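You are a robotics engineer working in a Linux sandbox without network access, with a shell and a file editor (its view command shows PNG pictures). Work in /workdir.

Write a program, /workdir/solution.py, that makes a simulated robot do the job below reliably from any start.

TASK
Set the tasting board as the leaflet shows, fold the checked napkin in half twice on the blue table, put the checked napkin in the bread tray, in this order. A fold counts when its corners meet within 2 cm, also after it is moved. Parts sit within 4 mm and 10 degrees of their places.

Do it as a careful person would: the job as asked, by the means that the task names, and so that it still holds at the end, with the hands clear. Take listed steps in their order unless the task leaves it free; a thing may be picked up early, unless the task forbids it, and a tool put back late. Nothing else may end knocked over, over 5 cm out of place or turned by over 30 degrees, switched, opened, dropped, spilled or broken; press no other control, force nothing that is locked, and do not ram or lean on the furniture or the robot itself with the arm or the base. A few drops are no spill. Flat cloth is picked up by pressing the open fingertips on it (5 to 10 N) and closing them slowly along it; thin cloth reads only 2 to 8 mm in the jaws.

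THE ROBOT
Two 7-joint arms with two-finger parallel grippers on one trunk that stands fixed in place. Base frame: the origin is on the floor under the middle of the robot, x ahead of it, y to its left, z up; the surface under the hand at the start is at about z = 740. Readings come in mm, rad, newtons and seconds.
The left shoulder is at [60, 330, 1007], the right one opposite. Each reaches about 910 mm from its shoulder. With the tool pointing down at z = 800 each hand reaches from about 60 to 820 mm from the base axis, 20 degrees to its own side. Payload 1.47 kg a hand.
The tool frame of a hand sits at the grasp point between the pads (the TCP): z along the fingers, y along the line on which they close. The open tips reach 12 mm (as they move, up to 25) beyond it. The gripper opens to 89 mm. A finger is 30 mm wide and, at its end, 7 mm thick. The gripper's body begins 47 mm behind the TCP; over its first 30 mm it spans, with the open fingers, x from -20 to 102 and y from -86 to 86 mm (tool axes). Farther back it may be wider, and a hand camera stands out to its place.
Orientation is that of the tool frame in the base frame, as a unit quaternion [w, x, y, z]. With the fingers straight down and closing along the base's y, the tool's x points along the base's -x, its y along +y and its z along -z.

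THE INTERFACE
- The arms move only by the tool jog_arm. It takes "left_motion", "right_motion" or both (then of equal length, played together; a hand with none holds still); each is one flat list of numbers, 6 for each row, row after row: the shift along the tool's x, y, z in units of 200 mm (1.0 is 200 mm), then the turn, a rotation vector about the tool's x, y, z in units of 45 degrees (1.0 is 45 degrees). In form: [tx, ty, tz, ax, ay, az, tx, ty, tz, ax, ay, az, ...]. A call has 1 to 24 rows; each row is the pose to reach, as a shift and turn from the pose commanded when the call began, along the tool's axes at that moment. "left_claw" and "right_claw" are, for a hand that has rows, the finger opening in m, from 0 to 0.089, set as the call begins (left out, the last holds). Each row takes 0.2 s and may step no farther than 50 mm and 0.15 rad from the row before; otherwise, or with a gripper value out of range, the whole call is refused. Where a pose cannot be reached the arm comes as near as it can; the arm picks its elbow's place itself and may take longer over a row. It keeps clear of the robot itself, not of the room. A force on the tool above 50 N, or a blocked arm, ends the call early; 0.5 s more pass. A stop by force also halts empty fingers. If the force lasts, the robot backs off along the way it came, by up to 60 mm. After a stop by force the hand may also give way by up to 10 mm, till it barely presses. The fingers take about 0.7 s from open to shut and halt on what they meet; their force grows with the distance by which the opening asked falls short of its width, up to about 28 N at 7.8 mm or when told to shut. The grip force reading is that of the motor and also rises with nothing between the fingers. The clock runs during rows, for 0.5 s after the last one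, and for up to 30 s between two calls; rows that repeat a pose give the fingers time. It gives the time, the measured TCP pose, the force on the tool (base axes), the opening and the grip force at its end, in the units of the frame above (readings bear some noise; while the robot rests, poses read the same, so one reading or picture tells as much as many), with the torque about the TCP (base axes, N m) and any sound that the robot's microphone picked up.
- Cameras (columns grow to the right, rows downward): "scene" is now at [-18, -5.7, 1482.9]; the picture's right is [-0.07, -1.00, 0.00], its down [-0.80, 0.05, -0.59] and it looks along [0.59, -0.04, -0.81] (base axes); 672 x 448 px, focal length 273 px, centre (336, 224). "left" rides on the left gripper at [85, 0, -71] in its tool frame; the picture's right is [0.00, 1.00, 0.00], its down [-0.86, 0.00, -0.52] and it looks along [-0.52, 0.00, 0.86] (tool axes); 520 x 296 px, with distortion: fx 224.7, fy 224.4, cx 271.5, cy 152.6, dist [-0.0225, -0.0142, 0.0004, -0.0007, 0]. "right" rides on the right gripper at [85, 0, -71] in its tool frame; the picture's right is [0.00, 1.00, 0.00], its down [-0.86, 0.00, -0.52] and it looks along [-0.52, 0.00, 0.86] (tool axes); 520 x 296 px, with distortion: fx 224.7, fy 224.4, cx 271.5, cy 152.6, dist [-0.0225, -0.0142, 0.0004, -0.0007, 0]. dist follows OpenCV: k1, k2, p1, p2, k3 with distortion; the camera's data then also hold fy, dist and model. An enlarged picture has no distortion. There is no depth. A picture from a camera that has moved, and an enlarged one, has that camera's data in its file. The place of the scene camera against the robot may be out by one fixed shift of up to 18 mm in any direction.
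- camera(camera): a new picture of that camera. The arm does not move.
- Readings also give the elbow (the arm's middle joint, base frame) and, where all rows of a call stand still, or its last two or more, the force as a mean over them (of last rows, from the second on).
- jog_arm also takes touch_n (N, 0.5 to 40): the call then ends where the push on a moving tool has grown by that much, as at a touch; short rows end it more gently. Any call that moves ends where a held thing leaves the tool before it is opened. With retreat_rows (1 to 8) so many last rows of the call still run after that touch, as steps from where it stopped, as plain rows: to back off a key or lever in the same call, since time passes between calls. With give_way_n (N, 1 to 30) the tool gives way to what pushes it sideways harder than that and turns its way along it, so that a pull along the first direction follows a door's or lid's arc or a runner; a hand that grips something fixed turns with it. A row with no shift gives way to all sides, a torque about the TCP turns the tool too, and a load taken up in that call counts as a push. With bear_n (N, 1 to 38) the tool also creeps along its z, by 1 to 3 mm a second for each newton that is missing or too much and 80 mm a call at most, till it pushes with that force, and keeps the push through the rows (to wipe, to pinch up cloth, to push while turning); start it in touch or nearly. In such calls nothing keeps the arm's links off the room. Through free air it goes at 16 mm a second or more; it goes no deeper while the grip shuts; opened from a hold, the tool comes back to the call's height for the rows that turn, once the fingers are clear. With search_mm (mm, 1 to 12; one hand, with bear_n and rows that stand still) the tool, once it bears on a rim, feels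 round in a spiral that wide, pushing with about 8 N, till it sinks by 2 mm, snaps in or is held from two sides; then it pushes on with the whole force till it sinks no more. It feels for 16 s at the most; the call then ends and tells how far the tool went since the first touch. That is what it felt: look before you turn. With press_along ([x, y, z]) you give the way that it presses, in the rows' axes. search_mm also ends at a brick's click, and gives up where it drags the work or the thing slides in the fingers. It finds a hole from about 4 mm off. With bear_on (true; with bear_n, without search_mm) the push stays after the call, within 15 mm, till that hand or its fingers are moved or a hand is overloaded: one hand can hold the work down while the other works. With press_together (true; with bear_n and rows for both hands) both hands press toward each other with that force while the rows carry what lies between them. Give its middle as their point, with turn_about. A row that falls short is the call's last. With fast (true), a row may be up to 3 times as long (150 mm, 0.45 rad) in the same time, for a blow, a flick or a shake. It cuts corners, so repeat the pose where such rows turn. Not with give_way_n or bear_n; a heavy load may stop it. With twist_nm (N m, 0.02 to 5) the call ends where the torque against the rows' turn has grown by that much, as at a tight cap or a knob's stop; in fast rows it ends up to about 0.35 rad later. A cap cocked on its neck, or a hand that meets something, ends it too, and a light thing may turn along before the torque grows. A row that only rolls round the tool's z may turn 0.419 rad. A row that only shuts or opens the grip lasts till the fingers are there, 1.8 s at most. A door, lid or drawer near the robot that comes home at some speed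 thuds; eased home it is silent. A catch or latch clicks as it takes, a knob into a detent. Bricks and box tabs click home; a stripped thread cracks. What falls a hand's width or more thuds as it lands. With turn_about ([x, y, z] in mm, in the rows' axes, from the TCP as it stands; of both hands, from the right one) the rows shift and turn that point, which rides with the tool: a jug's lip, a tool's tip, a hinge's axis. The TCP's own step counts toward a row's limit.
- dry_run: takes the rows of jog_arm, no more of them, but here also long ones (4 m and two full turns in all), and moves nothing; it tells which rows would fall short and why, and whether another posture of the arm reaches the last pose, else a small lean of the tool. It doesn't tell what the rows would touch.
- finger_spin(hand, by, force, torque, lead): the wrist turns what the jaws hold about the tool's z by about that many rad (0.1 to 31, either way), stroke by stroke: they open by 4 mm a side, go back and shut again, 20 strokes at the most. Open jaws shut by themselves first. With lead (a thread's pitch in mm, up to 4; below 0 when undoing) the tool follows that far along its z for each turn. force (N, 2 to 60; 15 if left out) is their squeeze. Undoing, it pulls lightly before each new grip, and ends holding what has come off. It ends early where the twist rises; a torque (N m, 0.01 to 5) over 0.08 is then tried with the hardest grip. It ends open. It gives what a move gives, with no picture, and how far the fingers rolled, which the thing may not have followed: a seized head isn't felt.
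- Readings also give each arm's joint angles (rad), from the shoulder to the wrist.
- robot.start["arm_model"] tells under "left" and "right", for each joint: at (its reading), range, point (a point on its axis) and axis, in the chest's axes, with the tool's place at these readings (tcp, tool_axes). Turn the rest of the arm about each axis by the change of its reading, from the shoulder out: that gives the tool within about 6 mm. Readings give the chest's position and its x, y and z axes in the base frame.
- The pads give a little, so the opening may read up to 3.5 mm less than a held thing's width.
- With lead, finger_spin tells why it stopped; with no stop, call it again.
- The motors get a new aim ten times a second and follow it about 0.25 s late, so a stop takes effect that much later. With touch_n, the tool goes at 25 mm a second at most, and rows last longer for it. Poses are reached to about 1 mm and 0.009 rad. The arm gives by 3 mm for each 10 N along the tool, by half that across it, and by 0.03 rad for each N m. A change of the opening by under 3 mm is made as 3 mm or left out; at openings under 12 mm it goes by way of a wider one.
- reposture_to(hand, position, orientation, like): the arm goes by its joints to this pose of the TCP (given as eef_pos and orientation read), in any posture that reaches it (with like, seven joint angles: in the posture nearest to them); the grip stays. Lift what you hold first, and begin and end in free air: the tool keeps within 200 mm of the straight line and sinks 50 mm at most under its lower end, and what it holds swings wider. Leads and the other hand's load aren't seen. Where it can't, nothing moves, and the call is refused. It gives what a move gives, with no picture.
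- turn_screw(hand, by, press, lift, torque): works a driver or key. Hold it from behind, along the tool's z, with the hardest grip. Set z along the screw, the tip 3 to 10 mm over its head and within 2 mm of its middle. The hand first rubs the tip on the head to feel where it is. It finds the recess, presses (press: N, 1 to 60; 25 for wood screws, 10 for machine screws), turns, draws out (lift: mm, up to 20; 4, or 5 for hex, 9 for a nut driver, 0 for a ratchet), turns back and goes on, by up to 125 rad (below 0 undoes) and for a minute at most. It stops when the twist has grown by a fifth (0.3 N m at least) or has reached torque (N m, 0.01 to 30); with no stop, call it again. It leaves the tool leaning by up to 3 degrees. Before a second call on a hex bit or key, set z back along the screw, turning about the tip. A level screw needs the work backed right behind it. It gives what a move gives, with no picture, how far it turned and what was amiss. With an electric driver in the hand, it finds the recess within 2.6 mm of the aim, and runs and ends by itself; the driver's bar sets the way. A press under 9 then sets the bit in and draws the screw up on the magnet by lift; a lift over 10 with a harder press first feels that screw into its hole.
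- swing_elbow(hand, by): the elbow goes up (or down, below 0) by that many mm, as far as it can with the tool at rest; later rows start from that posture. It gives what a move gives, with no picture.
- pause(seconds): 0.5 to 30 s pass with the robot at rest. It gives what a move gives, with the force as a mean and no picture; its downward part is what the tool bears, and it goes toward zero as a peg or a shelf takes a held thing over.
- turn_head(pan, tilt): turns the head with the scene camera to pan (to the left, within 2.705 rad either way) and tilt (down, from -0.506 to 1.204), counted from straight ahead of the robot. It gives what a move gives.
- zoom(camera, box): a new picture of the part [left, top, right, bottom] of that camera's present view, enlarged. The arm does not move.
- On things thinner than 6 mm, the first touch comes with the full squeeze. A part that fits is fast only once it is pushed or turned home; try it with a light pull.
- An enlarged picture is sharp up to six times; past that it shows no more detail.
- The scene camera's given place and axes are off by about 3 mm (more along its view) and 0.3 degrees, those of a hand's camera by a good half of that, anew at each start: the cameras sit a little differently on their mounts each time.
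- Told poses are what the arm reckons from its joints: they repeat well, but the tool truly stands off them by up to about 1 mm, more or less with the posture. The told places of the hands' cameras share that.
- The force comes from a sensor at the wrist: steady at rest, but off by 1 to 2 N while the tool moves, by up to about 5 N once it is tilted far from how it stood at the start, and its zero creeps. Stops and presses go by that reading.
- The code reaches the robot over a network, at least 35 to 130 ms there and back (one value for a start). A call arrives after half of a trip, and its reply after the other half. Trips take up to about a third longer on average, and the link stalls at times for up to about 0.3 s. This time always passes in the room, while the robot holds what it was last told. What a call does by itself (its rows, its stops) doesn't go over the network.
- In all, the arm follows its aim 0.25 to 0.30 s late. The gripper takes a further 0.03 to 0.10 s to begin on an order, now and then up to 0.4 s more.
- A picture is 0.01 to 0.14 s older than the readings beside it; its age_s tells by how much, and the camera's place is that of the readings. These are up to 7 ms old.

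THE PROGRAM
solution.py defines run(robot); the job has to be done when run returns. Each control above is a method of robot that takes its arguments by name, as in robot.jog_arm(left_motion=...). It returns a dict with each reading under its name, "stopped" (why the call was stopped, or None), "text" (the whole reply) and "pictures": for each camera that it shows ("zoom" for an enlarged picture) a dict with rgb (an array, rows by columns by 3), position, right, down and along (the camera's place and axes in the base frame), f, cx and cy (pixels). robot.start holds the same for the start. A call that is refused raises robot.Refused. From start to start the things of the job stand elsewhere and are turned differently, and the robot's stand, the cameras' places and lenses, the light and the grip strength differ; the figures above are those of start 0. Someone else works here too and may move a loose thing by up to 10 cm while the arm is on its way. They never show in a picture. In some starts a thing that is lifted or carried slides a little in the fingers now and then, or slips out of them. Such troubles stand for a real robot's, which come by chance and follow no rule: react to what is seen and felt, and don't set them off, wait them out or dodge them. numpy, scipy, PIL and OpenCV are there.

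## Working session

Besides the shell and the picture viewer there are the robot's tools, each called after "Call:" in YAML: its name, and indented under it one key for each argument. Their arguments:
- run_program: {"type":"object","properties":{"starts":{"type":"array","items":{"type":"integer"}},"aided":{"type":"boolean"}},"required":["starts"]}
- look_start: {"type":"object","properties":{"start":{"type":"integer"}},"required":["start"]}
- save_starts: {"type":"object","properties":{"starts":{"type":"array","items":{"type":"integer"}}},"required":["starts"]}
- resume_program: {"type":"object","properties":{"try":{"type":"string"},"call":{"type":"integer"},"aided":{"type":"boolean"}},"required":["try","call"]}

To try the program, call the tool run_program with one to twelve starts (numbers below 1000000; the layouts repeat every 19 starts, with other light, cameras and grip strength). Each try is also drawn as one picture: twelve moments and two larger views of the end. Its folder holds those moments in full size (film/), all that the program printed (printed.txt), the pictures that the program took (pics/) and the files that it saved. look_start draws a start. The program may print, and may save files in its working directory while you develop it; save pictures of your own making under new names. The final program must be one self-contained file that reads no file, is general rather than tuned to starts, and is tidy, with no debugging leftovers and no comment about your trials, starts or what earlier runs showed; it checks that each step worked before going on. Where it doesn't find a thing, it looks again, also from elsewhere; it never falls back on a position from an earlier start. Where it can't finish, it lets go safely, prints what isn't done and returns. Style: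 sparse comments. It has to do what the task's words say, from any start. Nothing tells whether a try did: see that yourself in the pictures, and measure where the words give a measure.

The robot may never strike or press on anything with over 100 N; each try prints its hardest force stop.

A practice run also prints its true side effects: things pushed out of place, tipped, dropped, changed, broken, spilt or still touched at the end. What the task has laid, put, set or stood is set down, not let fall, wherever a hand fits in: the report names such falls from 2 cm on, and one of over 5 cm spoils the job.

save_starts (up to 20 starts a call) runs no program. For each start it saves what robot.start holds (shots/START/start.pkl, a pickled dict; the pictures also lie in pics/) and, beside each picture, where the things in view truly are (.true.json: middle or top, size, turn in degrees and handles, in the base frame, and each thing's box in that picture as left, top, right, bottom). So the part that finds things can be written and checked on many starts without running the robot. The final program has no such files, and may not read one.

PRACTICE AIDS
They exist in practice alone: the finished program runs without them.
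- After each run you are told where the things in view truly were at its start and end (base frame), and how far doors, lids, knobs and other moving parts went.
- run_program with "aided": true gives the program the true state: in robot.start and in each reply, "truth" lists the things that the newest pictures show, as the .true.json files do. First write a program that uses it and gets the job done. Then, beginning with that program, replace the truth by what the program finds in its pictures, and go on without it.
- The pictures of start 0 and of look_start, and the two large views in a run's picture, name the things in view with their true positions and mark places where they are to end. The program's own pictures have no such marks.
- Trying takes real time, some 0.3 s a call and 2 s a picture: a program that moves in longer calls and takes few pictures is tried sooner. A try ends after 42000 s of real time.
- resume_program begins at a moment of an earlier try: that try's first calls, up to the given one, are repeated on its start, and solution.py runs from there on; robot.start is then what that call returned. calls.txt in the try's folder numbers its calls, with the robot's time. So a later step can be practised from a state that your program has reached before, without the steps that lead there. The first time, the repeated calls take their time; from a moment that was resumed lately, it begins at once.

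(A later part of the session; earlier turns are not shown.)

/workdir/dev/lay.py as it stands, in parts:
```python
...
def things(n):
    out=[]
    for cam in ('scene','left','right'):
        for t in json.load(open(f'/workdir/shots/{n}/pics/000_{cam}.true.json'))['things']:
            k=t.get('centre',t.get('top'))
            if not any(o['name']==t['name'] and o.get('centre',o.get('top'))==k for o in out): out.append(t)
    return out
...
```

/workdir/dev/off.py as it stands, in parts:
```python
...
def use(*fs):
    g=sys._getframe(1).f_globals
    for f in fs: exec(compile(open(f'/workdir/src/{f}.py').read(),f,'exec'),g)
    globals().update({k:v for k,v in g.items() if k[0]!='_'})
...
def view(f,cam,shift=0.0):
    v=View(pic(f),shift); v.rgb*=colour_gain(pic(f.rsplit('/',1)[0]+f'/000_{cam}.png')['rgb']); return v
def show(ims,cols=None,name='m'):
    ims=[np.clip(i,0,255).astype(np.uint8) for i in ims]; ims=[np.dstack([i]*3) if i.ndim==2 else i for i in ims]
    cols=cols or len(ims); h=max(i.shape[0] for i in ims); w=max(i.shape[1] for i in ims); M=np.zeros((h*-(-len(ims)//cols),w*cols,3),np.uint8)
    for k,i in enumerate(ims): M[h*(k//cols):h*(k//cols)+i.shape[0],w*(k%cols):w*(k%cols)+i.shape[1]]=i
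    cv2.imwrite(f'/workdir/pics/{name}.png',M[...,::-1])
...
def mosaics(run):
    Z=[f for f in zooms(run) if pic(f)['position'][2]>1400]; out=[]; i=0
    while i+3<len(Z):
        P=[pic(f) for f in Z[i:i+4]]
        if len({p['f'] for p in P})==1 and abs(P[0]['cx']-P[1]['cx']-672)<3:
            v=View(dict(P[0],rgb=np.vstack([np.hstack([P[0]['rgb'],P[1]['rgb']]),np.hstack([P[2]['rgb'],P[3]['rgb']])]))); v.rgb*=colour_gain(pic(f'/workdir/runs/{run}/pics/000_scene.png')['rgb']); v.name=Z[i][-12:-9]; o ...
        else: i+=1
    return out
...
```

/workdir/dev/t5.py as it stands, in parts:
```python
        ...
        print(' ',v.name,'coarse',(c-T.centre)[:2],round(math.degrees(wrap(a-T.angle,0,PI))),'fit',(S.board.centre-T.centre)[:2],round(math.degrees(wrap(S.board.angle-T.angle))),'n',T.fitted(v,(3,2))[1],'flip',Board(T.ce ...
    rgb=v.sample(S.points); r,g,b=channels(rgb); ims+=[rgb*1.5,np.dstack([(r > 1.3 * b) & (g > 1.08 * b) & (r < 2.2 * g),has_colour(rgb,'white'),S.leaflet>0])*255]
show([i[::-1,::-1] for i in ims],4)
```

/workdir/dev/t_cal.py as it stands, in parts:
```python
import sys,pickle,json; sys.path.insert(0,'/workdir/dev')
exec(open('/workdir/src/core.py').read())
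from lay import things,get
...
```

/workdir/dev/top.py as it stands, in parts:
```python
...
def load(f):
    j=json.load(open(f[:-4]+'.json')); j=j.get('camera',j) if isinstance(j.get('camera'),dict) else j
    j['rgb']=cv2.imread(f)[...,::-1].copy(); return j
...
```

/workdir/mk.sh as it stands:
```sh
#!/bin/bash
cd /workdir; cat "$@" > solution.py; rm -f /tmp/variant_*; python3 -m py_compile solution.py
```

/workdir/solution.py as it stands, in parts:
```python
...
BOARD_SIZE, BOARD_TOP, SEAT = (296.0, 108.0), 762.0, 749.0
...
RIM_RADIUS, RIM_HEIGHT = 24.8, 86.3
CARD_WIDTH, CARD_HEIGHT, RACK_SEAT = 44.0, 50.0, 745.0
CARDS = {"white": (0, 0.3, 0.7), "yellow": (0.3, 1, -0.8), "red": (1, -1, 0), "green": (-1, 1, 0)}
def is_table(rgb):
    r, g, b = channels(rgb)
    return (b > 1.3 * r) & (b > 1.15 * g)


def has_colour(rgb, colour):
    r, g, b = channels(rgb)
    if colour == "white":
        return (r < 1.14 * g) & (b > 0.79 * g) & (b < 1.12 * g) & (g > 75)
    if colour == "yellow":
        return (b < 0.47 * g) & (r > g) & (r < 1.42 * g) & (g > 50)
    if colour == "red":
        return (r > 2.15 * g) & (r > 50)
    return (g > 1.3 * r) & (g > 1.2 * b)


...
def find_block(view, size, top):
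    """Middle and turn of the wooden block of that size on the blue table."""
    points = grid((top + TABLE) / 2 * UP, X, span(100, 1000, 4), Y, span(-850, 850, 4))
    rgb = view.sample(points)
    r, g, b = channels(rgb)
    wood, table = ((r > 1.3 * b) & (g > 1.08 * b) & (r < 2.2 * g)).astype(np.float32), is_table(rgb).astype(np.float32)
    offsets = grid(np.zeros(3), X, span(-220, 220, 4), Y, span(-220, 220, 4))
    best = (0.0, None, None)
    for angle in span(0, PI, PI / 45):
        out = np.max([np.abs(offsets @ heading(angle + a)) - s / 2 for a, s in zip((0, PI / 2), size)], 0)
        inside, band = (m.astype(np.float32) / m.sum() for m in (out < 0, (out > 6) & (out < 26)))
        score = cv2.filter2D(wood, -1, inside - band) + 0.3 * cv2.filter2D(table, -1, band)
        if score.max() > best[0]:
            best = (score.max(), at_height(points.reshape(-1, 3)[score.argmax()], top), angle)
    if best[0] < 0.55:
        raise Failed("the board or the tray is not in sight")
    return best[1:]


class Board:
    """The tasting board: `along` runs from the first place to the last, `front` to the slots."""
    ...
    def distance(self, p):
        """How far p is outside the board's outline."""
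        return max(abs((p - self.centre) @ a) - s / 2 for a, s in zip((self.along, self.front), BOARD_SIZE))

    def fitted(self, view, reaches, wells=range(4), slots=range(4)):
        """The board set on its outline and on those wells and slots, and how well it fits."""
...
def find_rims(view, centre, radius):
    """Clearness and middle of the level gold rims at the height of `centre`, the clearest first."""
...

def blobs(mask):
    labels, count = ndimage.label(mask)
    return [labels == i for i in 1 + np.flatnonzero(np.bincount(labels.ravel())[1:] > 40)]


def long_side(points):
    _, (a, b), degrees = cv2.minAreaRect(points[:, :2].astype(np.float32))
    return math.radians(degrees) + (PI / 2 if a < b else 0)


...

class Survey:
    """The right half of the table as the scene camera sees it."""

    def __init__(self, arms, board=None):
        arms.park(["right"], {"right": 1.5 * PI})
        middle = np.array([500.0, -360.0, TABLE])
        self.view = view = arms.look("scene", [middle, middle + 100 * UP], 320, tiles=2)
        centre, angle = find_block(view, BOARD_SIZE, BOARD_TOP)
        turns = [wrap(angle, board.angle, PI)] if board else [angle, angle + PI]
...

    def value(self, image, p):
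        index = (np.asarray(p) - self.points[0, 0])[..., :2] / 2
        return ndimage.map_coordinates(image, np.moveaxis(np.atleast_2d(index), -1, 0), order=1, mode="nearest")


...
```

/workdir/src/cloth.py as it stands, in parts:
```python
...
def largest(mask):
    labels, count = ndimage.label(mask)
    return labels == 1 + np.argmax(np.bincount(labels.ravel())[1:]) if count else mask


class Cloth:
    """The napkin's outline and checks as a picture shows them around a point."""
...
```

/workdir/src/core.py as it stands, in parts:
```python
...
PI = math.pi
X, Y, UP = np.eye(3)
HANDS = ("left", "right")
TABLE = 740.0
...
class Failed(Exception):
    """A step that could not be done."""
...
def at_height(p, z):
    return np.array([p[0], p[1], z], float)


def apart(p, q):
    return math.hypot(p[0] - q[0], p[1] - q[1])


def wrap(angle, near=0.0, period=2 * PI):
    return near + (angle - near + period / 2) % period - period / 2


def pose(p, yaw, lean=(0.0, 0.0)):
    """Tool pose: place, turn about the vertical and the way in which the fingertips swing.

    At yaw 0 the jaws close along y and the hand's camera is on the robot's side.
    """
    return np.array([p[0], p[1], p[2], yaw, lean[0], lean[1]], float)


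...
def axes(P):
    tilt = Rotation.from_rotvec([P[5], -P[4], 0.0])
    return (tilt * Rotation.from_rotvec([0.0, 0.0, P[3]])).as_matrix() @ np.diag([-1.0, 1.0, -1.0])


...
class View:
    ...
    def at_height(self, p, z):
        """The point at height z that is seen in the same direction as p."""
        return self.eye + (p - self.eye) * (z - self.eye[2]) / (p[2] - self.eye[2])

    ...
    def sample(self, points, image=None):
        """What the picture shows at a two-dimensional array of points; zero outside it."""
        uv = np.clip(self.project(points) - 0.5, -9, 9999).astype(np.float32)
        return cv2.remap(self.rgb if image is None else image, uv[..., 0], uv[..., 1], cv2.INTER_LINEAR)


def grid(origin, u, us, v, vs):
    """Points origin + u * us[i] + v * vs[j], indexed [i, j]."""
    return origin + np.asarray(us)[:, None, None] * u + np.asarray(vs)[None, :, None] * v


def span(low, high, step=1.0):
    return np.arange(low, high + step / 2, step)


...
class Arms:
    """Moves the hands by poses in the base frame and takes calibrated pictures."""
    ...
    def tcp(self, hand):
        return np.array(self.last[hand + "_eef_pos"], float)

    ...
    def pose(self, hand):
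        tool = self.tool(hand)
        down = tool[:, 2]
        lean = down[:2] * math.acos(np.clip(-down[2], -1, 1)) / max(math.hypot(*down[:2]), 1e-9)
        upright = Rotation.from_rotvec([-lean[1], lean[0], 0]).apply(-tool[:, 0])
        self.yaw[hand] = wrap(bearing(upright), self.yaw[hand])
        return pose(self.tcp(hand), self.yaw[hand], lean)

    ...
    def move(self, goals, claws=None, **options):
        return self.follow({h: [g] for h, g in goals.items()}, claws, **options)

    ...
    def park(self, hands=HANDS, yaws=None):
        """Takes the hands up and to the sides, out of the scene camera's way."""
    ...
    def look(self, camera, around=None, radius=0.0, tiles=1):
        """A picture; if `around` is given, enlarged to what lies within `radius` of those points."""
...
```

View /workdir/pics/m.png

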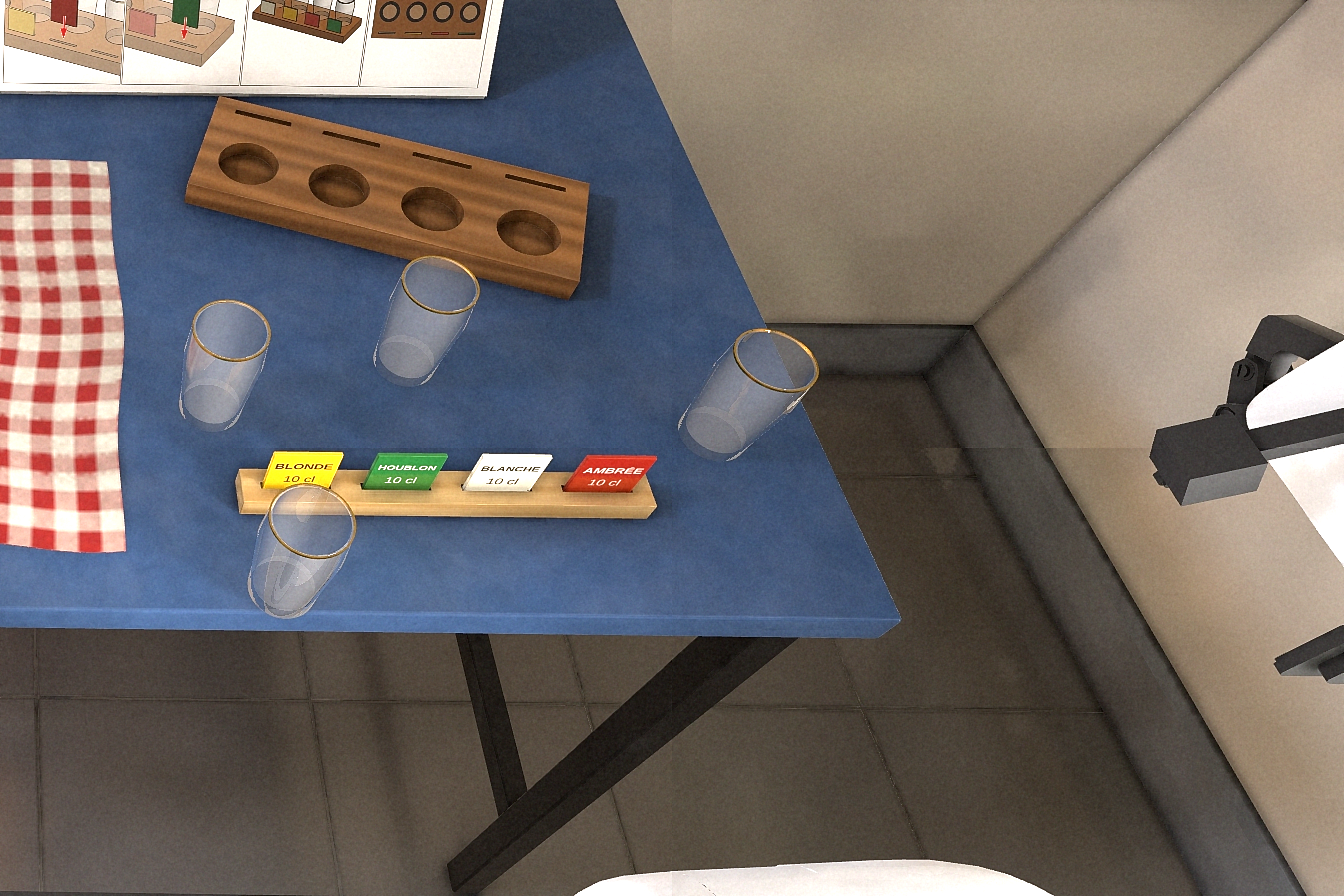

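```bash
cd /workdir && python3 - <<'E'
import sys; sys.path.insert(0,'dev')
from off import *
from lay import things,get
use('core','cloth','sight')
np.set_printoptions(precision=0,suppress=True)
T=things(0); print([ (t['name'],{k:v for k,v in t.items() if k in('centre','top','size','yaw')}) for t in T])
for n in range(19):
    v=view(f'shots/{n}/pics/000_scene.png','scene')
    J=json.load(open(f'shots/{n}/pics/000_scene.true.json'))['things']
    out=[]
    for t in J:
        if t['name'].startswith('white') or 'leaflet' in t['name'] or 'glass' in t['name']:
            l,tp,r,b=[int(x) for x in t['box']]
            P=v.rgb[max(tp,0):b+1,max(l,0):r+1].reshape(-1,3)
            w=P[(P[:,0]<1.2*P[:,1])&(P[:,2]<1.15*P[:,1])&(P[:,2]>0.7*P[:,1])]
            if len(w)>10: 
                q=w[np.argsort(w[:,1])[int(len(w)*.75)]]
                out.append(t['name'][:5]+str(q.astype(int).tolist() if 'glass' not in t['name'] else int(q[1])))
    print(n,*out)
E
```

```text
[('beer tasting board', {'centre': [652.0, -414.0, 751.0], 'size': [296.0, 108.0, 22.0], 'yaw': -76.0}), ('tasting glass', {'centre': [509.0, -237.0, 784.0], 'size': [53.0, 53.0, 88.0], 'yaw': 14.0}), ('wheat beer card', {'centre': [370.0, -408.0, 770.0], 'size': [44.0, 3.0, 50.0], 'yaw': -90.0}), ('tasting glass', {'centre': [485.0, -345.0, 784.0], 'size': [53.0, 53.0, 88.0], 'yaw': -122.0}), ('pale beer card', {'centre': [370.0, -275.0, 770.0], 'size': [44.0, 3.0, 50.0], 'yaw': -90.0}), ('tasting glass', {'centre': [328.0, -417.0, 784.0], 'size': [53.0, 53.0, 88.0], 'yaw': -3.0}), ('amber beer card', {'centre': [370.0, -474.0, 770.0], 'size': [44.0, 3.0, 50.0], 'yaw': -90.0}), ('tasting glass', {'centre': [508.0, -478.0, 784.0], 'size': [53.0, 53.0, 88.0], 'yaw': 24.0}), ('hoppy beer card', {'centre':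 [370.0, -342.0, 770.0], 'size': [44.0, 3.0, 50.0], 'yaw': -90.0}), ('checked napkin', {'centre': [516.0, 5.0, 740.0]}), ('blue table', {'top': [645.0, -30.0, 740.0], 'size': [1220.0, 700.0], 'yaw': -90.0}), ('bread tray', {'top': [602.0, 366.0, 745.0], 'size': [243.0, 243.0], 'yaw': -98.0}), ('leaflet', {'centre': [867.0, -378.0, 873.0], 'size': [420.0, 193.0, 265.0], 'yaw': -86.0})]
0 tasti79 tasti77 tasti106 tasti74 leafl[194, 189, 185]
1 tasti73 tasti74 tasti69 tasti69 leafl[157, 150, 145]
2 tasti65 tasti66 tasti148 tasti62
3 tasti67 tasti66 tasti64 tasti66 leafl[150, 144, 137]
4 tasti75 tasti73 tasti71 tasti68 leafl[149, 145, 141]
5 tasti66 tasti65 tasti68 tasti67
6 tasti67 tasti70 tasti131 tasti70
7 tasti73 tasti73 tasti73 tasti73
8 tasti70 tasti73 tasti68 tasti67 leafl[144, 142, 138]
9 tasti69 tasti65 tasti68 tasti65 leafl[157, 146, 137]
10 tasti76 tasti80 tasti68 tasti67
11 tasti69 tasti78 tasti127 tasti67
12 tasti79 tasti71 tasti75 tasti63
13 tasti67 tasti65 tasti75 tasti66
14 tasti71 tasti72 tasti70 tasti68
15 tasti67 tasti65 tasti65 tasti68
16 tasti71 tasti73 tasti62 tasti64
17 tasti79 tasti68 tasti64 tasti87
18 tasti74 tasti76 tasti72 tasti69
```

```bash
cd /workdir && python3 - <<'E'
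import sys; sys.path.insert(0,'dev')
from off import *
from lay import things,get
use('core','cloth','sight')
np.set_printoptions(precision=0,suppress=True)
ims=[]
for n in range(19):
    v=view(f'shots/{n}/pics/000_scene.png','scene')
    J=json.load(open(f'shots/{n}/pics/000_scene.true.json'))['things']
    out=[]
    for t in J:
        if 'card' in t['name']:
            l,tp,r,b=[int(x) for x in t['box']]
            P=v.rgb[max(tp,0):b+1,max(l,0):r+1].reshape(-1,3)
            col={'wheat':'white','pale':'yellow','amber':'red','hoppy':'green'}[t['name'].split()[0]]
            w=P[has_colour(P,col)]
            out.append((col,col[0]+(str(np.median(w,0).astype(int).tolist())+str(len(w)) if len(w) else '-')))
    T=things(n); c=[t for t in T if 'card' in t['name']]
    print(n,*[o[1] for o in sorted(out)], c[0]['yaw'], np.round(np.mean([t['centre'][:2] for t in c],0)))
    ims.append(cv2.resize(v.rgb*1.3,None,fx=0.45,fy=0.45,interpolation=cv2.INTER_AREA))
show(ims,5)
E
```

```text
0 g[52, 86, 49]108 r[130, 46, 34]31 w[158, 149, 137]117 y[163, 129, 36]121 -90.0 [ 370. -375.]
1 g[47, 71, 46]68 r[88, 34, 31]37 w[127, 119, 106]129 y[128, 98, 29]99 -90.0 [ 270. -275.]
2 g[49, 81, 47]116 r[98, 39, 28]56 w[133, 126, 109]147 y[144, 115, 31]139 -90.0 [ 370. -425.]
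3 g[33, 51, 29]50 r[67, 24, 15]44 w[102, 94, 80]100 y[97, 76, 24]88 -90.0 [ 320. -375.]
4 g[43, 66, 36]110 r[86, 29, 18]96 w[135, 128, 116]148 y[113, 90, 27]114 -90.0 [ 320. -325.]
5 g[28, 46, 24]73 r[65, 22, 10]74 w[108, 99, 87]97 y[90, 68, 16]86 -90.0 [ 370. -375.]
6 g[36, 62, 33]132 r[72, 27, 16]94 w[111, 108, 99]166 y[120, 98, 29]155 -90.0 [ 320. -425.]
7 g[43, 70, 42]150 r[105, 39, 28]110 w[139, 137, 128]206 y[116, 94, 27]166 -90.0 [ 370. -275.]
8 g[36, 57, 37]113 r[81, 30, 22]83 w[110, 104, 94]203 y[93, 73, 17]154 -90.0 [ 320. -325.]
9 g[36, 58, 33]80 r[73, 26, 14]96 w[126, 114, 98]140 y[100, 75, 21]125 -90.0 [ 270. -275.]
10 g[40, 72, 40]93 r[92, 31, 24]94 w[153, 140, 126]134 y[155, 121, 34]50 -90.0 [ 370. -275.]Traceback (most recent call last):
  File "<stdin>", line 13, in <module>
KeyError: 'box'
```

View /workdir/pics/m.png

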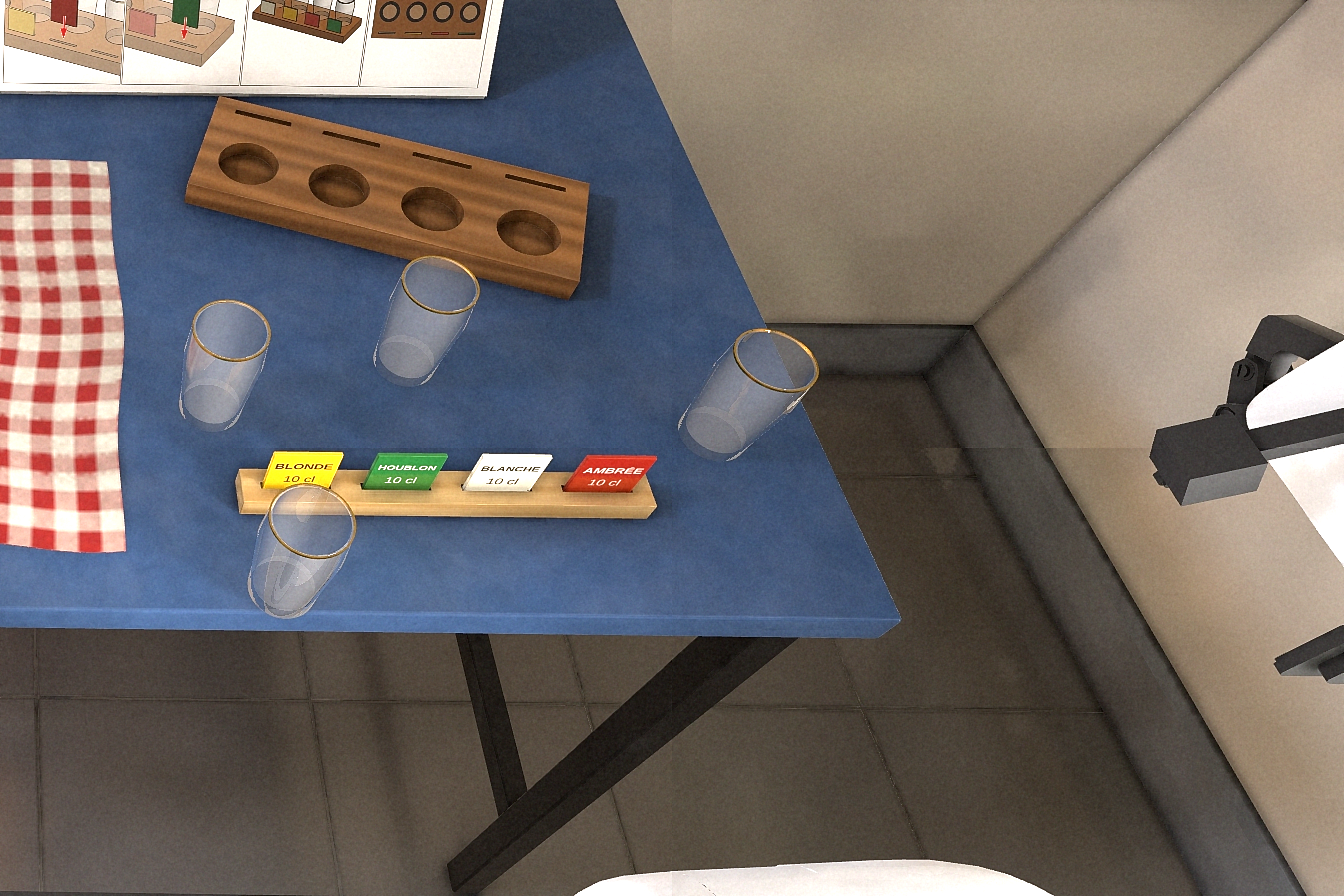

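```bash
cd /workdir && python3 - <<'E'
import re
p='src/core.py'; s=open(p).read()
s=s.replace("return self.eye + (p - self.eye) * (z - self.eye[2]) / (p[2] - self.eye[2])","return self.eye + (p - self.eye) * (z - self.eye[2]) / (p[..., 2:] - self.eye[2])")
s=s.replace("""def apart(p, q):
    return math.hypot(p[0] - q[0], p[1] - q[1])""","""def apart(p, q):
    return np.linalg.norm(np.asarray(p)[..., :2] - np.asarray(q)[..., :2], axis=-1)""")
open(p,'w').write(s)
p='src/sight.py'; s=open(p).read()
s=s.replace('''def has_colour(''','''def blobs(mask, least):
    labels = ndimage.label(mask)[0]
    return [labels == i for i in 1 + np.flatnonzero(np.bincount(labels.ravel())[1:] > least)]


def hull(mask):
    filled = np.zeros(mask.shape, np.uint8)
    if mask.any():
        cv2.fillConvexPoly(filled, cv2.convexHull(cv2.findNonZero(mask.astype(np.uint8))), 1)
    return filled > 0


def table_top(rgb):
    """The table with all that stands on it, in a picture from above."""
    blue = ndimage.binary_opening(is_table(rgb), iterations=2)
    return hull(np.any([np.zeros_like(blue)] + blobs(blue, blue.sum() / 20), 0))


def has_colour(''')
s=s.replace('''def blobs(mask):
    labels, count = ndimage.label(mask)
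    return [labels == i for i in 1 + np.flatnonzero(np.bincount(labels.ravel())[1:] > 40)]


''','')
s=s.replace('''    wood, table = ((r > 1.3 * b) & (g > 1.08 * b) & (r < 2.2 * g)).astype(np.float32), is_table(rgb).astype(np.float32)
''','''    wood = ((r > 1.3 * b) & (g > 1.08 * b) & (r < 2.2 * g) & table_top(rgb)).astype(np.float32)
    table = is_table(rgb).astype(np.float32)
''')
s=s.replace("return max(abs((p - self.centre) @ a) - s / 2 for a, s in zip((self.along, self.front), BOARD_SIZE))","return np.max([abs((p - self.centre) @ a) - s / 2 for a, s in zip((self.along, self.front), BOARD_SIZE)], 0)")
s=s.replace("& (g > 75)","& (g > 72)")
i=s.index("class Survey:"); j=s.index("    def value(self")
s=s[:i]+'''def find_board(view, before):
    """The board as the scene camera sees it, the same way round as before."""
    centre, angle = find_block(view, BOARD_SIZE, BOARD_TOP)
    guesses = [Board(centre, angle), Board(centre, angle + PI)]
    if before:
        guesses = [Board(centre, wrap(angle, before.angle, PI)), before]
    board, count = max((g.fitted(view, (12, 5, 2)) for g in guesses), key=lambda fit: fit[1])
    if count < (50 if before else 110):
        raise Failed("the board is not in sight")
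    return board


class Survey:
    """The right half of the table as the scene camera sees it."""

    def __init__(self, arms, board=None):
        arms.park(["right"], {"right": 1.5 * PI})
        middle = np.array([500.0, -360.0, TABLE])
        self.view = view = arms.look("scene", [middle, middle + 100 * UP], 320, tiles=2)
        self.board = board = find_board(view, board)
        self.glasses = []
        for _, rim in find_rims(view, middle + RIM_HEIGHT * UP, 380)[:4]:
            raised = view.at_height(rim, SEAT + RIM_HEIGHT)
            self.glasses.append(raised if board.distance(raised) < 0 else rim)
        self.points = points = grid(middle, X, span(-380, 380, 2), Y, span(-380, 380, 2))
        rgb = view.sample(points)
        napkin = Cloth(view, middle, 380, 2.0)
        napkin = ndimage.binary_dilation(napkin.mask, iterations=4) & (napkin.area > 4000)
        self.bare = 2 * ndimage.distance_transform_edt(ndimage.binary_closing(is_table(rgb) | napkin, iterations=2))
        free = ndimage.binary_dilation(table_top(rgb), iterations=10) & ~napkin
        for z in span(TABLE, SEAT + 90, 11):
            higher = view.at_height(points, z)
            free &= np.min([apart(higher, well) for well in board.wells], 0) > 30
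            free &= (z > BOARD_TOP) | (board.distance(higher) > 3)
        paper = has_colour(rgb, "white") & table_top(rgb) & free & (points[..., 0] > board.centre[0] - 60)
        paper = largest(ndimage.binary_closing(ndimage.binary_opening(paper, iterations=2), iterations=5))
        paper = hull(paper) & (paper.sum() > 800)
        self.leaflet = 2 * ndimage.distance_transform_edt(paper)
        free &= ~ndimage.binary_dilation(paper, iterations=10) & (points[..., 0] < board.centre[0] + 100)
        self.cards = {}
        for colour in CARDS:
            mask = ndimage.binary_closing(has_colour(rgb, colour) & free, iterations=2)
            patches = [m for m in blobs(ndimage.binary_opening(mask, iterations=2), 40) if m.sum() < 900]
            if patches:
                patch = points[max(patches, key=lambda m: np.sum(rgb[m].max(1) - (80 if colour == "white" else 0)))]
                place = view.at_height(patch.mean(0), RACK_SEAT + 30)
                self.cards[colour] = (at_height(place, RACK_SEAT + CARD_HEIGHT), long_side(patch))

'''+s[j:]
open(p,'w').write(s)
E
sed -i 's/S.leaflet>0\])\*255\]/S.leaflet>0])*255]/' dev/t5.py
python3 dev/t5.py 056_start1 056_start13 057_start6 057_start13 057_start17 | cut -c1-210
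```

```text
056_start1 shift [  1. -10.   1.]
  006 coarse [ 3. -3.] 1 fit [-0.  0.] 0 n 230 flip 50 g 4 [('w', [267, -310]), ('y', [267, -175]), ('r', [267, -376]), ('g', [267, -243])]
  017 coarse [ 3. -3.] 1 fit [-0. -0.] 0 n 236 flip 41 g 4 [('w', [267, -310]), ('y', [266, -175]), ('r', [267, -377]), ('g', [267, -243])]
  045 coarse [ 3. -3.] 1 fit [-0. -0.] 0 n 217 flip 51 g 4 [('w', [267, -310]), ('y', [266, -175]), ('r', [267, -376]), ('g', [267, -244])]
  073 coarse [-1. -3.] -3 fit [-0.  0.] 0 n 237 flip 51 g 4 [('w', [164, -490]), ('y', [266, -175]), ('r', [266, -375]), ('g', [267, -244])]
  103 coarse [-1. -3.] 1 fit [0. 0.] 0 n 218 flip 46 g 4 [('w', [267, -310]), ('y', [266, -175]), ('r', [266, -376]), ('g', [267, -244])]
  132 coarse [-1. -3.] 1 fit [0. 0.] 0 n 204 flip 53 g 4 [('w', [267, -310]), ('y', [266, -175]), ('r', [266, -375]), ('g', [267, -244])]
  162 coarse [-5.  5.] 1 fit [-1.  6.] 1 n 167 flip 44 g 4 [('w', [267, -310]), ('y', [266, -175]), ('r', [267, -376]), ('g', [267, -244])]
  174 coarse [-5.  5.] 1 fit [-1.  7.] 1 n 166 flip 43 g 4 [('w', [267, -310]), ('y', [266, -175]), ('r', [267, -376]), ('g', [267, -243])]
  186 coarse [-5.  5.] 1 fit [-1.  6.] 1 n 168 flip 55 g 4 [('w', [267, -310]), ('y', [266, -175]), ('r', [266, -375]), ('g', [267, -244])]
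  198 coarse [-5.  5.] 1 fit [-1.  6.] 1 n 166 flip 55 g 4 [('w', [267, -310]), ('y', [266, -175]), ('r', [267, -376]), ('g', [267, -243])]
056_start13 shift [-5.  5.  1.]
  006 coarse [ 4. -5.] 2 fit [ 0. -0.] 1 n 168 flip 71 g 4 [('w', [416, -307]), ('y', [417, -179]), ('r', [415, -374]), ('g', [416, -240])]
  017 coarse [ 0. -5.] 2 fit [-0.  0.] 1 n 169 flip 68 g 4 [('w', [416, -307]), ('y', [416, -179]), ('r', [415, -374]), ('g', [415, -240])]
  045 coarse [ 0. -1.] -2 fit [0. 0.] 1 n 144 flip 47 g 4 [('w', [416, -307]), ('y', [417, -179]), ('r', [415, -374]), ('g', [416, -240])]
  076 coarse [-4. -1.] 2 fit [-0. -0.] 1 n 143 flip 50 g 4 [('w', [416, -307]), ('y', [417, -179]), ('r', [415, -374]), ('g', [415, -240])]
  089 coarse [-4. -1.] -2 fit [-0.  0.] 1 n 126 flip 47 g 4 [('w', [416, -307]), ('y', [417, -179]), ('r', [415, -374]), ('g', [415, -240])]
  102 coarse [-4. -1.] 2 fit [ 0. -0.] 1 n 136 flip 44 g 4 [('w', [416, -308]), ('y', [417, -179]), ('r', [415, -374]), ('g', [416, -240])]
057_start6 shift [5. 7. 1.]
  016 coarse [ 2. -2.] -1 fit [ 0. -0.] 0 n 294 flip 74 g 4 [('w', [320, -457]), ('y', [319, -323]), ('r', [319, -523]), ('g', [320, -391])]
  026 coarse [ 2. -2.] -1 fit [ 0. -0.] 0 n 295 flip 75 g 4 [('w', [320, -458]), ('y', [319, -324]), ('r', [319, -523]), ('g', [320, -392])]
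  059 coarse [ 2. -2.] -1 fit [ 0. -0.] 0 n 286 flip 65 g 4 [('w', [320, -458]), ('y', [319, -324]), ('r', [319, -523]), ('g', [320, -392])]
  091 coarse [ 2. -2.] -1 fit [ 0. -0.] 0 n 257 flip 78 g 4 [('w', [320, -458]), ('y', [319, -324]), ('r', [319, -523]), ('g', [320, -392])]
  123 coarse [10.  2.] -5 fit [1. 0.] 0 n 188 flip 73 g 4 [('w', [518, -641]), ('y', [319, -324]), ('g', [320, -392])]
  155 coarse [-2. -2.] -1 fit [ 0. -0.] 0 n 242 flip 73 g 4 [('w', [320, -458]), ('y', [319, -324]), ('r', [319, -523]), ('g', [320, -392])]
057_start13 shift [-5.  5.  1.]
  014 coarse [ 0. -5.] 2 fit [ 0. -0.] 1 n 175 flip 76 g 4 [('w', [416, -307]), ('y', [417, -179]), ('r', [416, -374]), ('g', [416, -240])]
  025 coarse [ 0. -5.] 2 fit [ 0. -0.] 1 n 160 flip 79 g 4 [('w', [416, -307]), ('y', [417, -179]), ('r', [415, -374]), ('g', [415, -240])]
  057 coarse [-4. -1.] 2 fit [-0. -1.] 1 n 152 flip 53 g 4 [('w', [416, -308]), ('y', [417, -179]), ('r', [415, -374]), ('g', [416, -240])]
  089 coarse [-4. -1.] 2 fit [-0. -1.] 1 n 143 flip 67 g 4 [('w', [416, -308]), ('y', [417, -179]), ('r', [415, -374]), ('g', [416, -240])]
  121 coarse [-4. -1.] 2 fit [-0. -1.] 1 n 126 flip 71 g 4 [('w', [416, -308]), ('y', [417, -179]), ('r', [415, -374]), ('g', [415, -240])]
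  151 coarse [-4. -1.] 2 fit [-0. -1.] 1 n 142 flip 49 g 3 [('w', [416, -308]), ('y', [417, -179]), ('r', [415, -374]), ('g', [415, -240])]
  185 coarse [-4. -1.] 2 fit [ 0. -1.] 1 n 136 flip 76 g 3 [('w', [416, -308]), ('y', [414, -173]), ('r', [415, -374]), ('g', [416, -240])]
  219 coarse [-4. -1.] 2 fit [ 0. -1.] 1 n 131 flip 73 g 3 [('y', [414, -173]), ('r', [415, -374]), ('g', [415, -240])]
057_start17 shift [-13.  -3.  -0.]
  014 coarse [ 0. -1.] 1 fit [0. 0.] 0 n 236 flip 69 g 4 [('w', [418, -359]), ('y', [417, -224]), ('r', [417, -425]), ('g', [418, -291])]
  025 coarse [ 0. -1.] 1 fit [0. 0.] 0 n 244 flip 69 g 4 [('w', [418, -359]), ('y', [418, -224]), ('r', [417, -424]), ('g', [418, -291])]
  057 coarse [-4. -1.] 1 fit [0. 0.] 0 n 218 flip 60 g 4 [('w', [418, -359]), ('y', [417, -224]), ('r', [417, -424]), ('g', [418, -291])]
  070 coarse [-4. -1.] 1 fit [-0.  0.] 0 n 212 flip 56 g 4 [('w', [418, -359]), ('y', [417, -224]), ('r', [417, -425]), ('g', [417, -292])]
  102 coarse [-4. -1.] -3 fit [0. 0.] 0 n 199 flip 44 g 4 [('w', [418, -359]), ('y', [417, -224]), ('r', [417, -424]), ('g', [418, -291])]
  134 coarse [-8. -1.] 1 fit [0. 0.] 0 n 161 flip 52 g 4 [('w', [418, -358]), ('y', [417, -224]), ('r', [417, -424]), ('g', [418, -291])]
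  166 coarse [-8.  3.] 1 fit [-0.  0.] 0 n 123 flip 67 g 4 [('w', [418, -359]), ('y', [417, -225]), ('r', [417, -424]), ('g', [418, -291])]
  178 coarse [-8.  3.] 1 fit [-0.  0.] 0 n 121 flip 64 g 4 [('w', [418, -359]), ('y', [417, -225]), ('r', [417, -425]), ('g', [417, -292])]
  190 coarse [-8.  3.] 1 fit [-0.  0.] 0 n 107 flip 57 g 4 [('w', [418, -359]), ('y', [417, -225]), ('r', [417, -425]), ('g', [417, -292])]
  202 coarse [-8.  3.] 1 fit [-0.  0.] 0 n 111 flip 67 g 4 [('w', [418, -359]), ('y', [417, -224]), ('r', [417, -424]), ('g', [417, -292])]
```

```bash
cd /workdir && python3 - <<'E'
import sys; sys.path.insert(0,'dev')
from off import *
use('core','cloth','sight')
M=mosaics('057_start6'); N=mosaics('056_start1')
show([cv2.resize(m.rgb*1.3,None,fx=.4,fy=.4,interpolation=cv2.INTER_AREA) for m in (M[3],M[4],M[5],N[3])],2)
E
grep -n "" runs/057_start6/calls.txt | sed -n '95,125p' | cut -c1-150
```

```text
95:95 122.6 s jog_arm
96:96 123.7 s jog_arm
97:97 124.7 s jog_arm
98:98 126.7 s jog_arm
99:99 128.4 s jog_arm
100:100 130.0 s jog_arm
101:101 131.3 s jog_arm
102:102 131.4 s zoom
103:103 134.8 s jog_arm
104:104 134.9 s zoom
105:105 135.1 s zoom
106:106 135.2 s zoom
107:107 135.3 s zoom
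108:108 136.9 s jog_arm
109:109 140.9 s jog_arm
110:110 142.0 s jog_arm
111:111 142.1 s zoom
112:112 143.7 s jog_arm
113:113 146.2 s jog_arm
114:114 147.8 s jog_arm
115:115 147.9 s camera
116:116 153.4 s jog_arm
117:117 158.1 s jog_arm
118:118 158.9 s jog_arm
119:119 159.1 s camera
120:120 161.9 s jog_arm
121:121 162.8 s jog_arm
122:122 162.9 s camera
123:123 164.0 s jog_arm
124:124 165.0 s jog_arm
125:125 166.1 s jog_arm
```

View /workdir/pics/m.png

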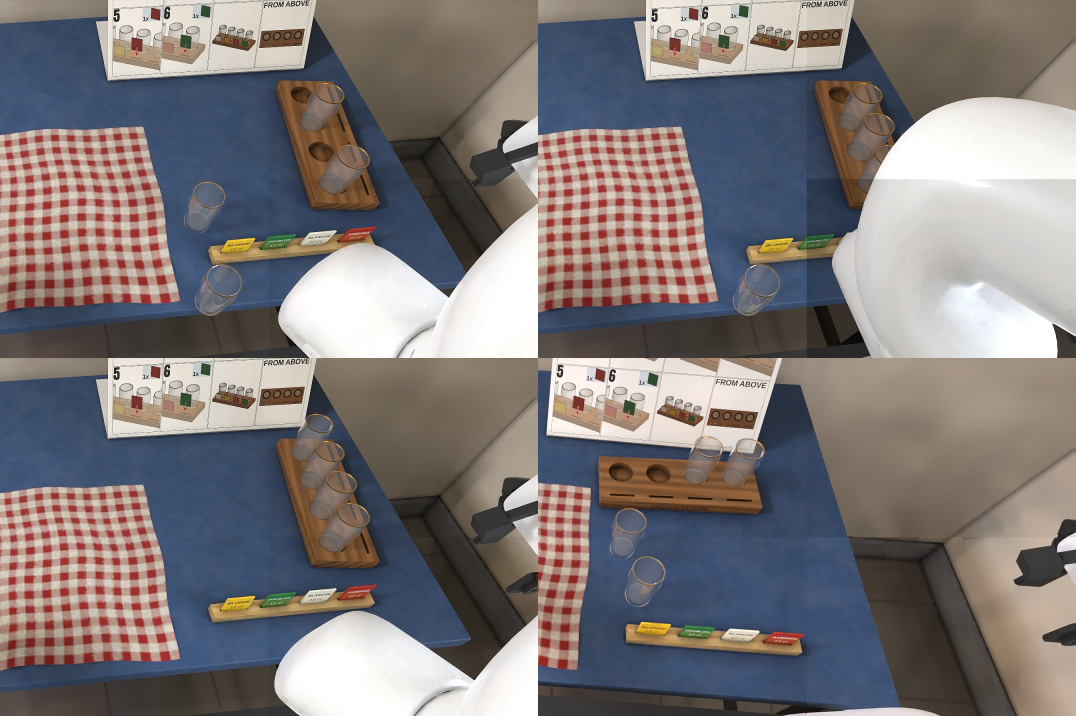

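```bash
cd /workdir && cat runs/057_start6/printed.txt | head; cat > dev/ik.py <<'E'
import pickle,numpy as np,math
from scipy.spatial.transform import Rotation as Rot
from scipy.optimize import least_squares
S=pickle.load(open('/workdir/shots/0/start.pkl','rb')); M=S['arm_model']; chest=np.array([0,0,1007.])
def fk(hand,q):
    m=M[hand]; J=m['joints']; R=np.eye(3); t=np.zeros(3); P=[]
    for j,a in zip(J,q):
        p=np.array(j['point'],float); P.append(R@p+t+chest); r=Rot.from_rotvec(np.array(j['axis'])*(a-j['at'])).as_matrix()
        t=R@(p-r@p)+t; R=R@r
    return R@np.array(m['tcp'])+t+chest, R@np.array(m['tool_axes']).T, np.array(P)
def ik(hand,p,T,q0,fix=None):
    def f(q):
        a,R,_=fk(hand,q); e=np.r_[(a-p)/100,Rot.from_matrix(R.T@T).as_rotvec()]
        return np.r_[e,q[fix[0]]-fix[1]] if fix else e
    r=least_squares(f,q0); return r.x,r.cost
E
python3 - <<'E'
import sys; sys.path.insert(0,'/workdir/dev')
from ik import *
print({k:(v if k!='joints' else None) for k,v in M['right'].items()}); print(M['right']['joints'] if 'joints' in M['right'] else M['right'])
E
```

```text
[-0.5  0.  -0. ][-0.3  0.2  0.1][-0.7  0.1 -0.4][-0.7 -0.5 -0.2][0.6 22,-21][0.1 22,11][1.3 11,-22][-0.4 25,11]the right arm does not reach [ 429. -541.  845.]; trying again
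FAILED the right arm does not reach [ 431. -544.  915.]
{'at': [-1.10026, -0.27698, 0.78575, 2.05041, 0.20211, 1.29469, 2.75134], 'range': [[-3.05433, 3.05433], [-2.02458, 2.05949], [-3.05433, 3.05433], [-0.05236, 3.15905], [-3.05433, 3.05433], [-1.65806, 3.10669], [-3.05433, 3.05433]], 'point': [[60.0, -330.0, 0.0], [60.0, -330.0, 0.0], [23.7, -258.6, 281.8], [73.0, -273.6, 292.0], [402.8, -392.3, 271.7], [402.8, -392.3, 271.7], [473.1, -421.2, 174.7]], 'axis': [[0.0, 0.0, 1.0], [0.8914, 0.4533, 0.0], [-0.1239, 0.2437, 0.9619], [0.3216, 0.9269, -0.1934], [0.89, -0.3657, -0.2725], [0.38, 0.925, -0.0003], [0.0001, -0.0004, -1.0]], 'slides': [False, False, False, False, False, False, False], 'tcp': [473.2, -421.3, 24.9], 'tool_axes': [[-1.0, -0.0005, -0.0001], [-0.0005, 1.0, -0.0004], [0.0001, -0.0004, -1.0]]}
{'at': [-1.10026, -0.27698, 0.78575, 2.05041, 0.20211, 1.29469, 2.75134], 'range': [[-3.05433, 3.05433], [-2.02458, 2.05949], [-3.05433, 3.05433], [-0.05236, 3.15905], [-3.05433, 3.05433], [-1.65806, 3.10669], [-3.05433, 3.05433]], 'point': [[60.0, -330.0, 0.0], [60.0, -330.0, 0.0], [23.7, -258.6, 281.8], [73.0, -273.6, 292.0], [402.8, -392.3, 271.7], [402.8, -392.3, 271.7], [473.1, -421.2, 174.7]], 'axis': [[0.0, 0.0, 1.0], [0.8914, 0.4533, 0.0], [-0.1239, 0.2437, 0.9619], [0.3216, 0.9269, -0.1934], [0.89, -0.3657, -0.2725], [0.38, 0.925, -0.0003], [0.0001, -0.0004, -1.0]], 'slides': [False, False, False, False, False, False, False], 'tcp': [473.2, -421.3, 24.9], 'tool_axes': [[-1.0, -0.0005, -0.0001], [-0.0005, 1.0, -0.0004], [0.0001, -0.0004, -1.0]]}
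```

```bash
cd /workdir && sed -i "s/m=M\[hand\]; J=m\['joints'\]; /m=M[hand]; J=[dict(point=p,axis=np.array(a)\/np.linalg.norm(a),at=t) for p,a,t in zip(m['point'],m['axis'],m['at'])]; /" dev/ik.py && python3 - <<'E'
import sys; sys.path.insert(0,'/workdir/dev')
from ik import *
from off import *
use('core')
np.set_printoptions(precision=2,suppress=True)
eye=np.array([-18,-5.7,1483])
def shadow(P):
    # table points hidden: print projection of elbow on table and of forearm
    return [ (eye+(p-eye)*(740-eye[2])/(p[2]-eye[2]))[:2].round() for p in (P[1]+[0,0,100],P[2],P[3],P[4])]
for p in ([260,-600,960],[200,-700,960],[150,-750,950]):
  for j3 in (-0.6,0,0.6,1.0):
    q,c=ik('right',np.array(p),axes(pose(p,1.5*PI)),[-0.9-j3,-0.3,j3,1.2,0,1.3,-2],(2,j3)); P=fk('right',q)[2]
    print(p,q,'%.0e'%c,'elbow',P[3].round(),'shadow',shadow(P))
print(fk('right',M['right']['at'])[:2], M['left']['at'], M['left']['axis'])
E
```

```text
[260, -600, 960] [-0.25 -0.55 -0.6   2.48 -0.33  1.15 -2.21] 7e-28 elbow [ -61. -330. 1279.] shadow [array([ 136., -647.]), array([-251., -943.]), array([ -173., -1186.]), array([  566., -1482.])]
[260, -600, 960] [-0.93 -0.45  0.    2.49  0.    1.1  -2.5 ] 5e-21 elbow [  12. -266. 1294.] shadow [array([ 136., -647.]), array([ -11., -782.]), array([  101., -1026.]), array([  608., -1440.])]
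[260, -600, 960] [-3.64 -2.07  0.6   2.24 -1.72  3.67 -7.28] 5e-30 elbow [ 290. -489.  905.] shadow [array([ 136., -647.]), array([ 348., -545.]), array([ 377., -627.]), array([  559., -1716.])]
[260, -600, 960] [-2.25 -1.02  1.    2.42  0.8   1.48 -3.23] 1e-20 elbow [ 242. -175. 1184.] shadow [array([ 136., -647.]), array([ 522., -304.]), array([ 628., -426.]), array([  748., -1401.])]
[200, -700, 960] [-0.56 -0.29 -0.6   2.31 -0.18  1.08 -2.63] 2e-21 elbow [   8. -333. 1300.] shadow [array([ 136., -647.]), array([    9., -1069.]), array([   89., -1334.]), array([  468., -1695.])]
[200, -700, 960] [-1.21 -0.24 -0.    2.31  0.    1.07 -2.78] 5e-21 elbow [  54. -313. 1304.] shadow [array([ 136., -647.]), array([  190., -1016.]), array([  280., -1284.]), array([  496., -1682.])]
[200, -700, 960] [-1.86 -0.29  0.6   2.31  0.18  1.08 -2.93] 2e-23 elbow [ 100. -298. 1300.] shadow [array([ 136., -647.]), array([ 368., -933.]), array([  463., -1192.]), array([  526., -1673.])]
[200, -700, 960] [-2.33 -0.47  1.    2.29  0.43  1.15 -3.14] 5e-24 elbow [ 166. -282. 1281.] shadow [array([ 136., -647.]), array([ 568., -794.]), array([  659., -1024.]), array([  568., -1669.])]
[150, -750, 950] [-0.74 -0.14 -0.6   2.22 -0.09  1.04 -2.86] 3e-22 elbow [  42. -354. 1303.] shadow [array([ 136., -647.]), array([  175., -1194.]), array([  230., -1444.]), array([  363., -1748.])]
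[150, -750, 950] [-1.36 -0.11 -0.    2.22  0.    1.04 -2.93] 2e-29 elbow [  64. -349. 1304.] shadow [array([ 136., -647.]), array([  268., -1179.]), array([  323., -1430.]), array([  377., -1745.])]
[150, -750, 950] [-1.98 -0.14  0.6   2.22  0.09  1.04 -3.  ] 1e-27 elbow [  86. -344. 1303.] shadow [array([ 136., -647.]), array([  358., -1155.]), array([  412., -1405.]), array([  391., -1743.])]
[150, -750, 950] [-2.41 -0.22  1.    2.21  0.21  1.06 -3.1 ] 2e-24 elbow [ 115. -340. 1299.] shadow [array([ 136., -647.]), array([  470., -1112.]), array([  522., -1356.]), array([  409., -1741.])]
(array([ 473.2, -421.3, 1031.9]), array([[-1., -0.,  0.],
       [-0.,  1., -0.],
       [-0., -0., -1.]])) [0.39759, 0.12985, 0.28658, 1.80624, -0.03962, 1.20969, -2.44625] [[0.0, 0.0, -1.0], [0.3871, 0.922, 0.0], [-0.1194, 0.0501, -0.9916], [0.6298, 0.7759, -0.0366], [-0.7185, 0.5998, 0.3522], [0.641, 0.7675, 0.0004], [-0.0012, 0.0005, 1.0]]
```

```bash
cd /workdir && python3 - <<'E'
import sys; sys.path.insert(0,'/workdir/dev')
from ik import *
from off import *
use('core')
np.set_printoptions(precision=2,suppress=True)
p=[260,-600,960]; q=[-0.25,-0.55,-0.6,2.48,-0.33,1.15,-2.21]
for j1 in (0,0.25,0.5,0.8):
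    q,c=ik('right',np.array(p),axes(pose(p,1.5*PI)),q,(0,j1)); P=fk('right',q)[2]; print(q,P[3].round())
E
cat > dev/m_park.py <<'E'

def run(robot):
    arms = Arms(robot); arms.park(yaws={'right':1.5*PI})
    for like in ([-0.25,-0.55,-0.6,2.48,-0.33,1.15],[0.25,-0.76,-0.95,2.46,-0.6,1.3],[0.5,-0.95,-1.1,2.4,-0.8,1.45]):
        for h in HANDS:
            L=arms.last
            try: arms.last = robot.reposture_to(hand=h, position=L[h+'_eef_pos'], orientation=L[h+'_orientation'], like=like+[L[h+'_joint angles'][6]])
            except robot.Refused as e: print(e)
        print(arms.last['clock'], [np.round(arms.last[h+'_joint angles'],2).tolist() for h in HANDS], arms.tcp(R)); arms.look('scene')
    arms.move({R: pose([500,-400,915],1.5*PI)}); print(np.round(arms.last['right_joint angles'],2))
    rows=arms.rows(R,[pose([500,-400,915],y) for y in (4.9,5.3,5.6,5.9,6.2)])
    r=robot.dry_run(right_motion=rows); print({k:v for k,v in r.items() if not k.startswith(('left_','right_'))})
E
./mk.sh src/core.py src/cloth.py src/sight.py src/board.py dev/m_park.py
```

```text
[ 0.   -0.67 -0.8   2.47 -0.49  1.22 -2.07] [ -93. -368. 1259.]
[ 0.25 -0.87 -0.95  2.44 -0.69  1.36 -1.89] [-127. -422. 1219.]
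[ 0.5  -1.18 -1.02  2.41 -0.91  1.61 -1.68] [-147. -494. 1145.]
[ 0.8  -1.61 -0.95  2.36 -1.13  2.03 -1.46] [-114. -571. 1026.]
```

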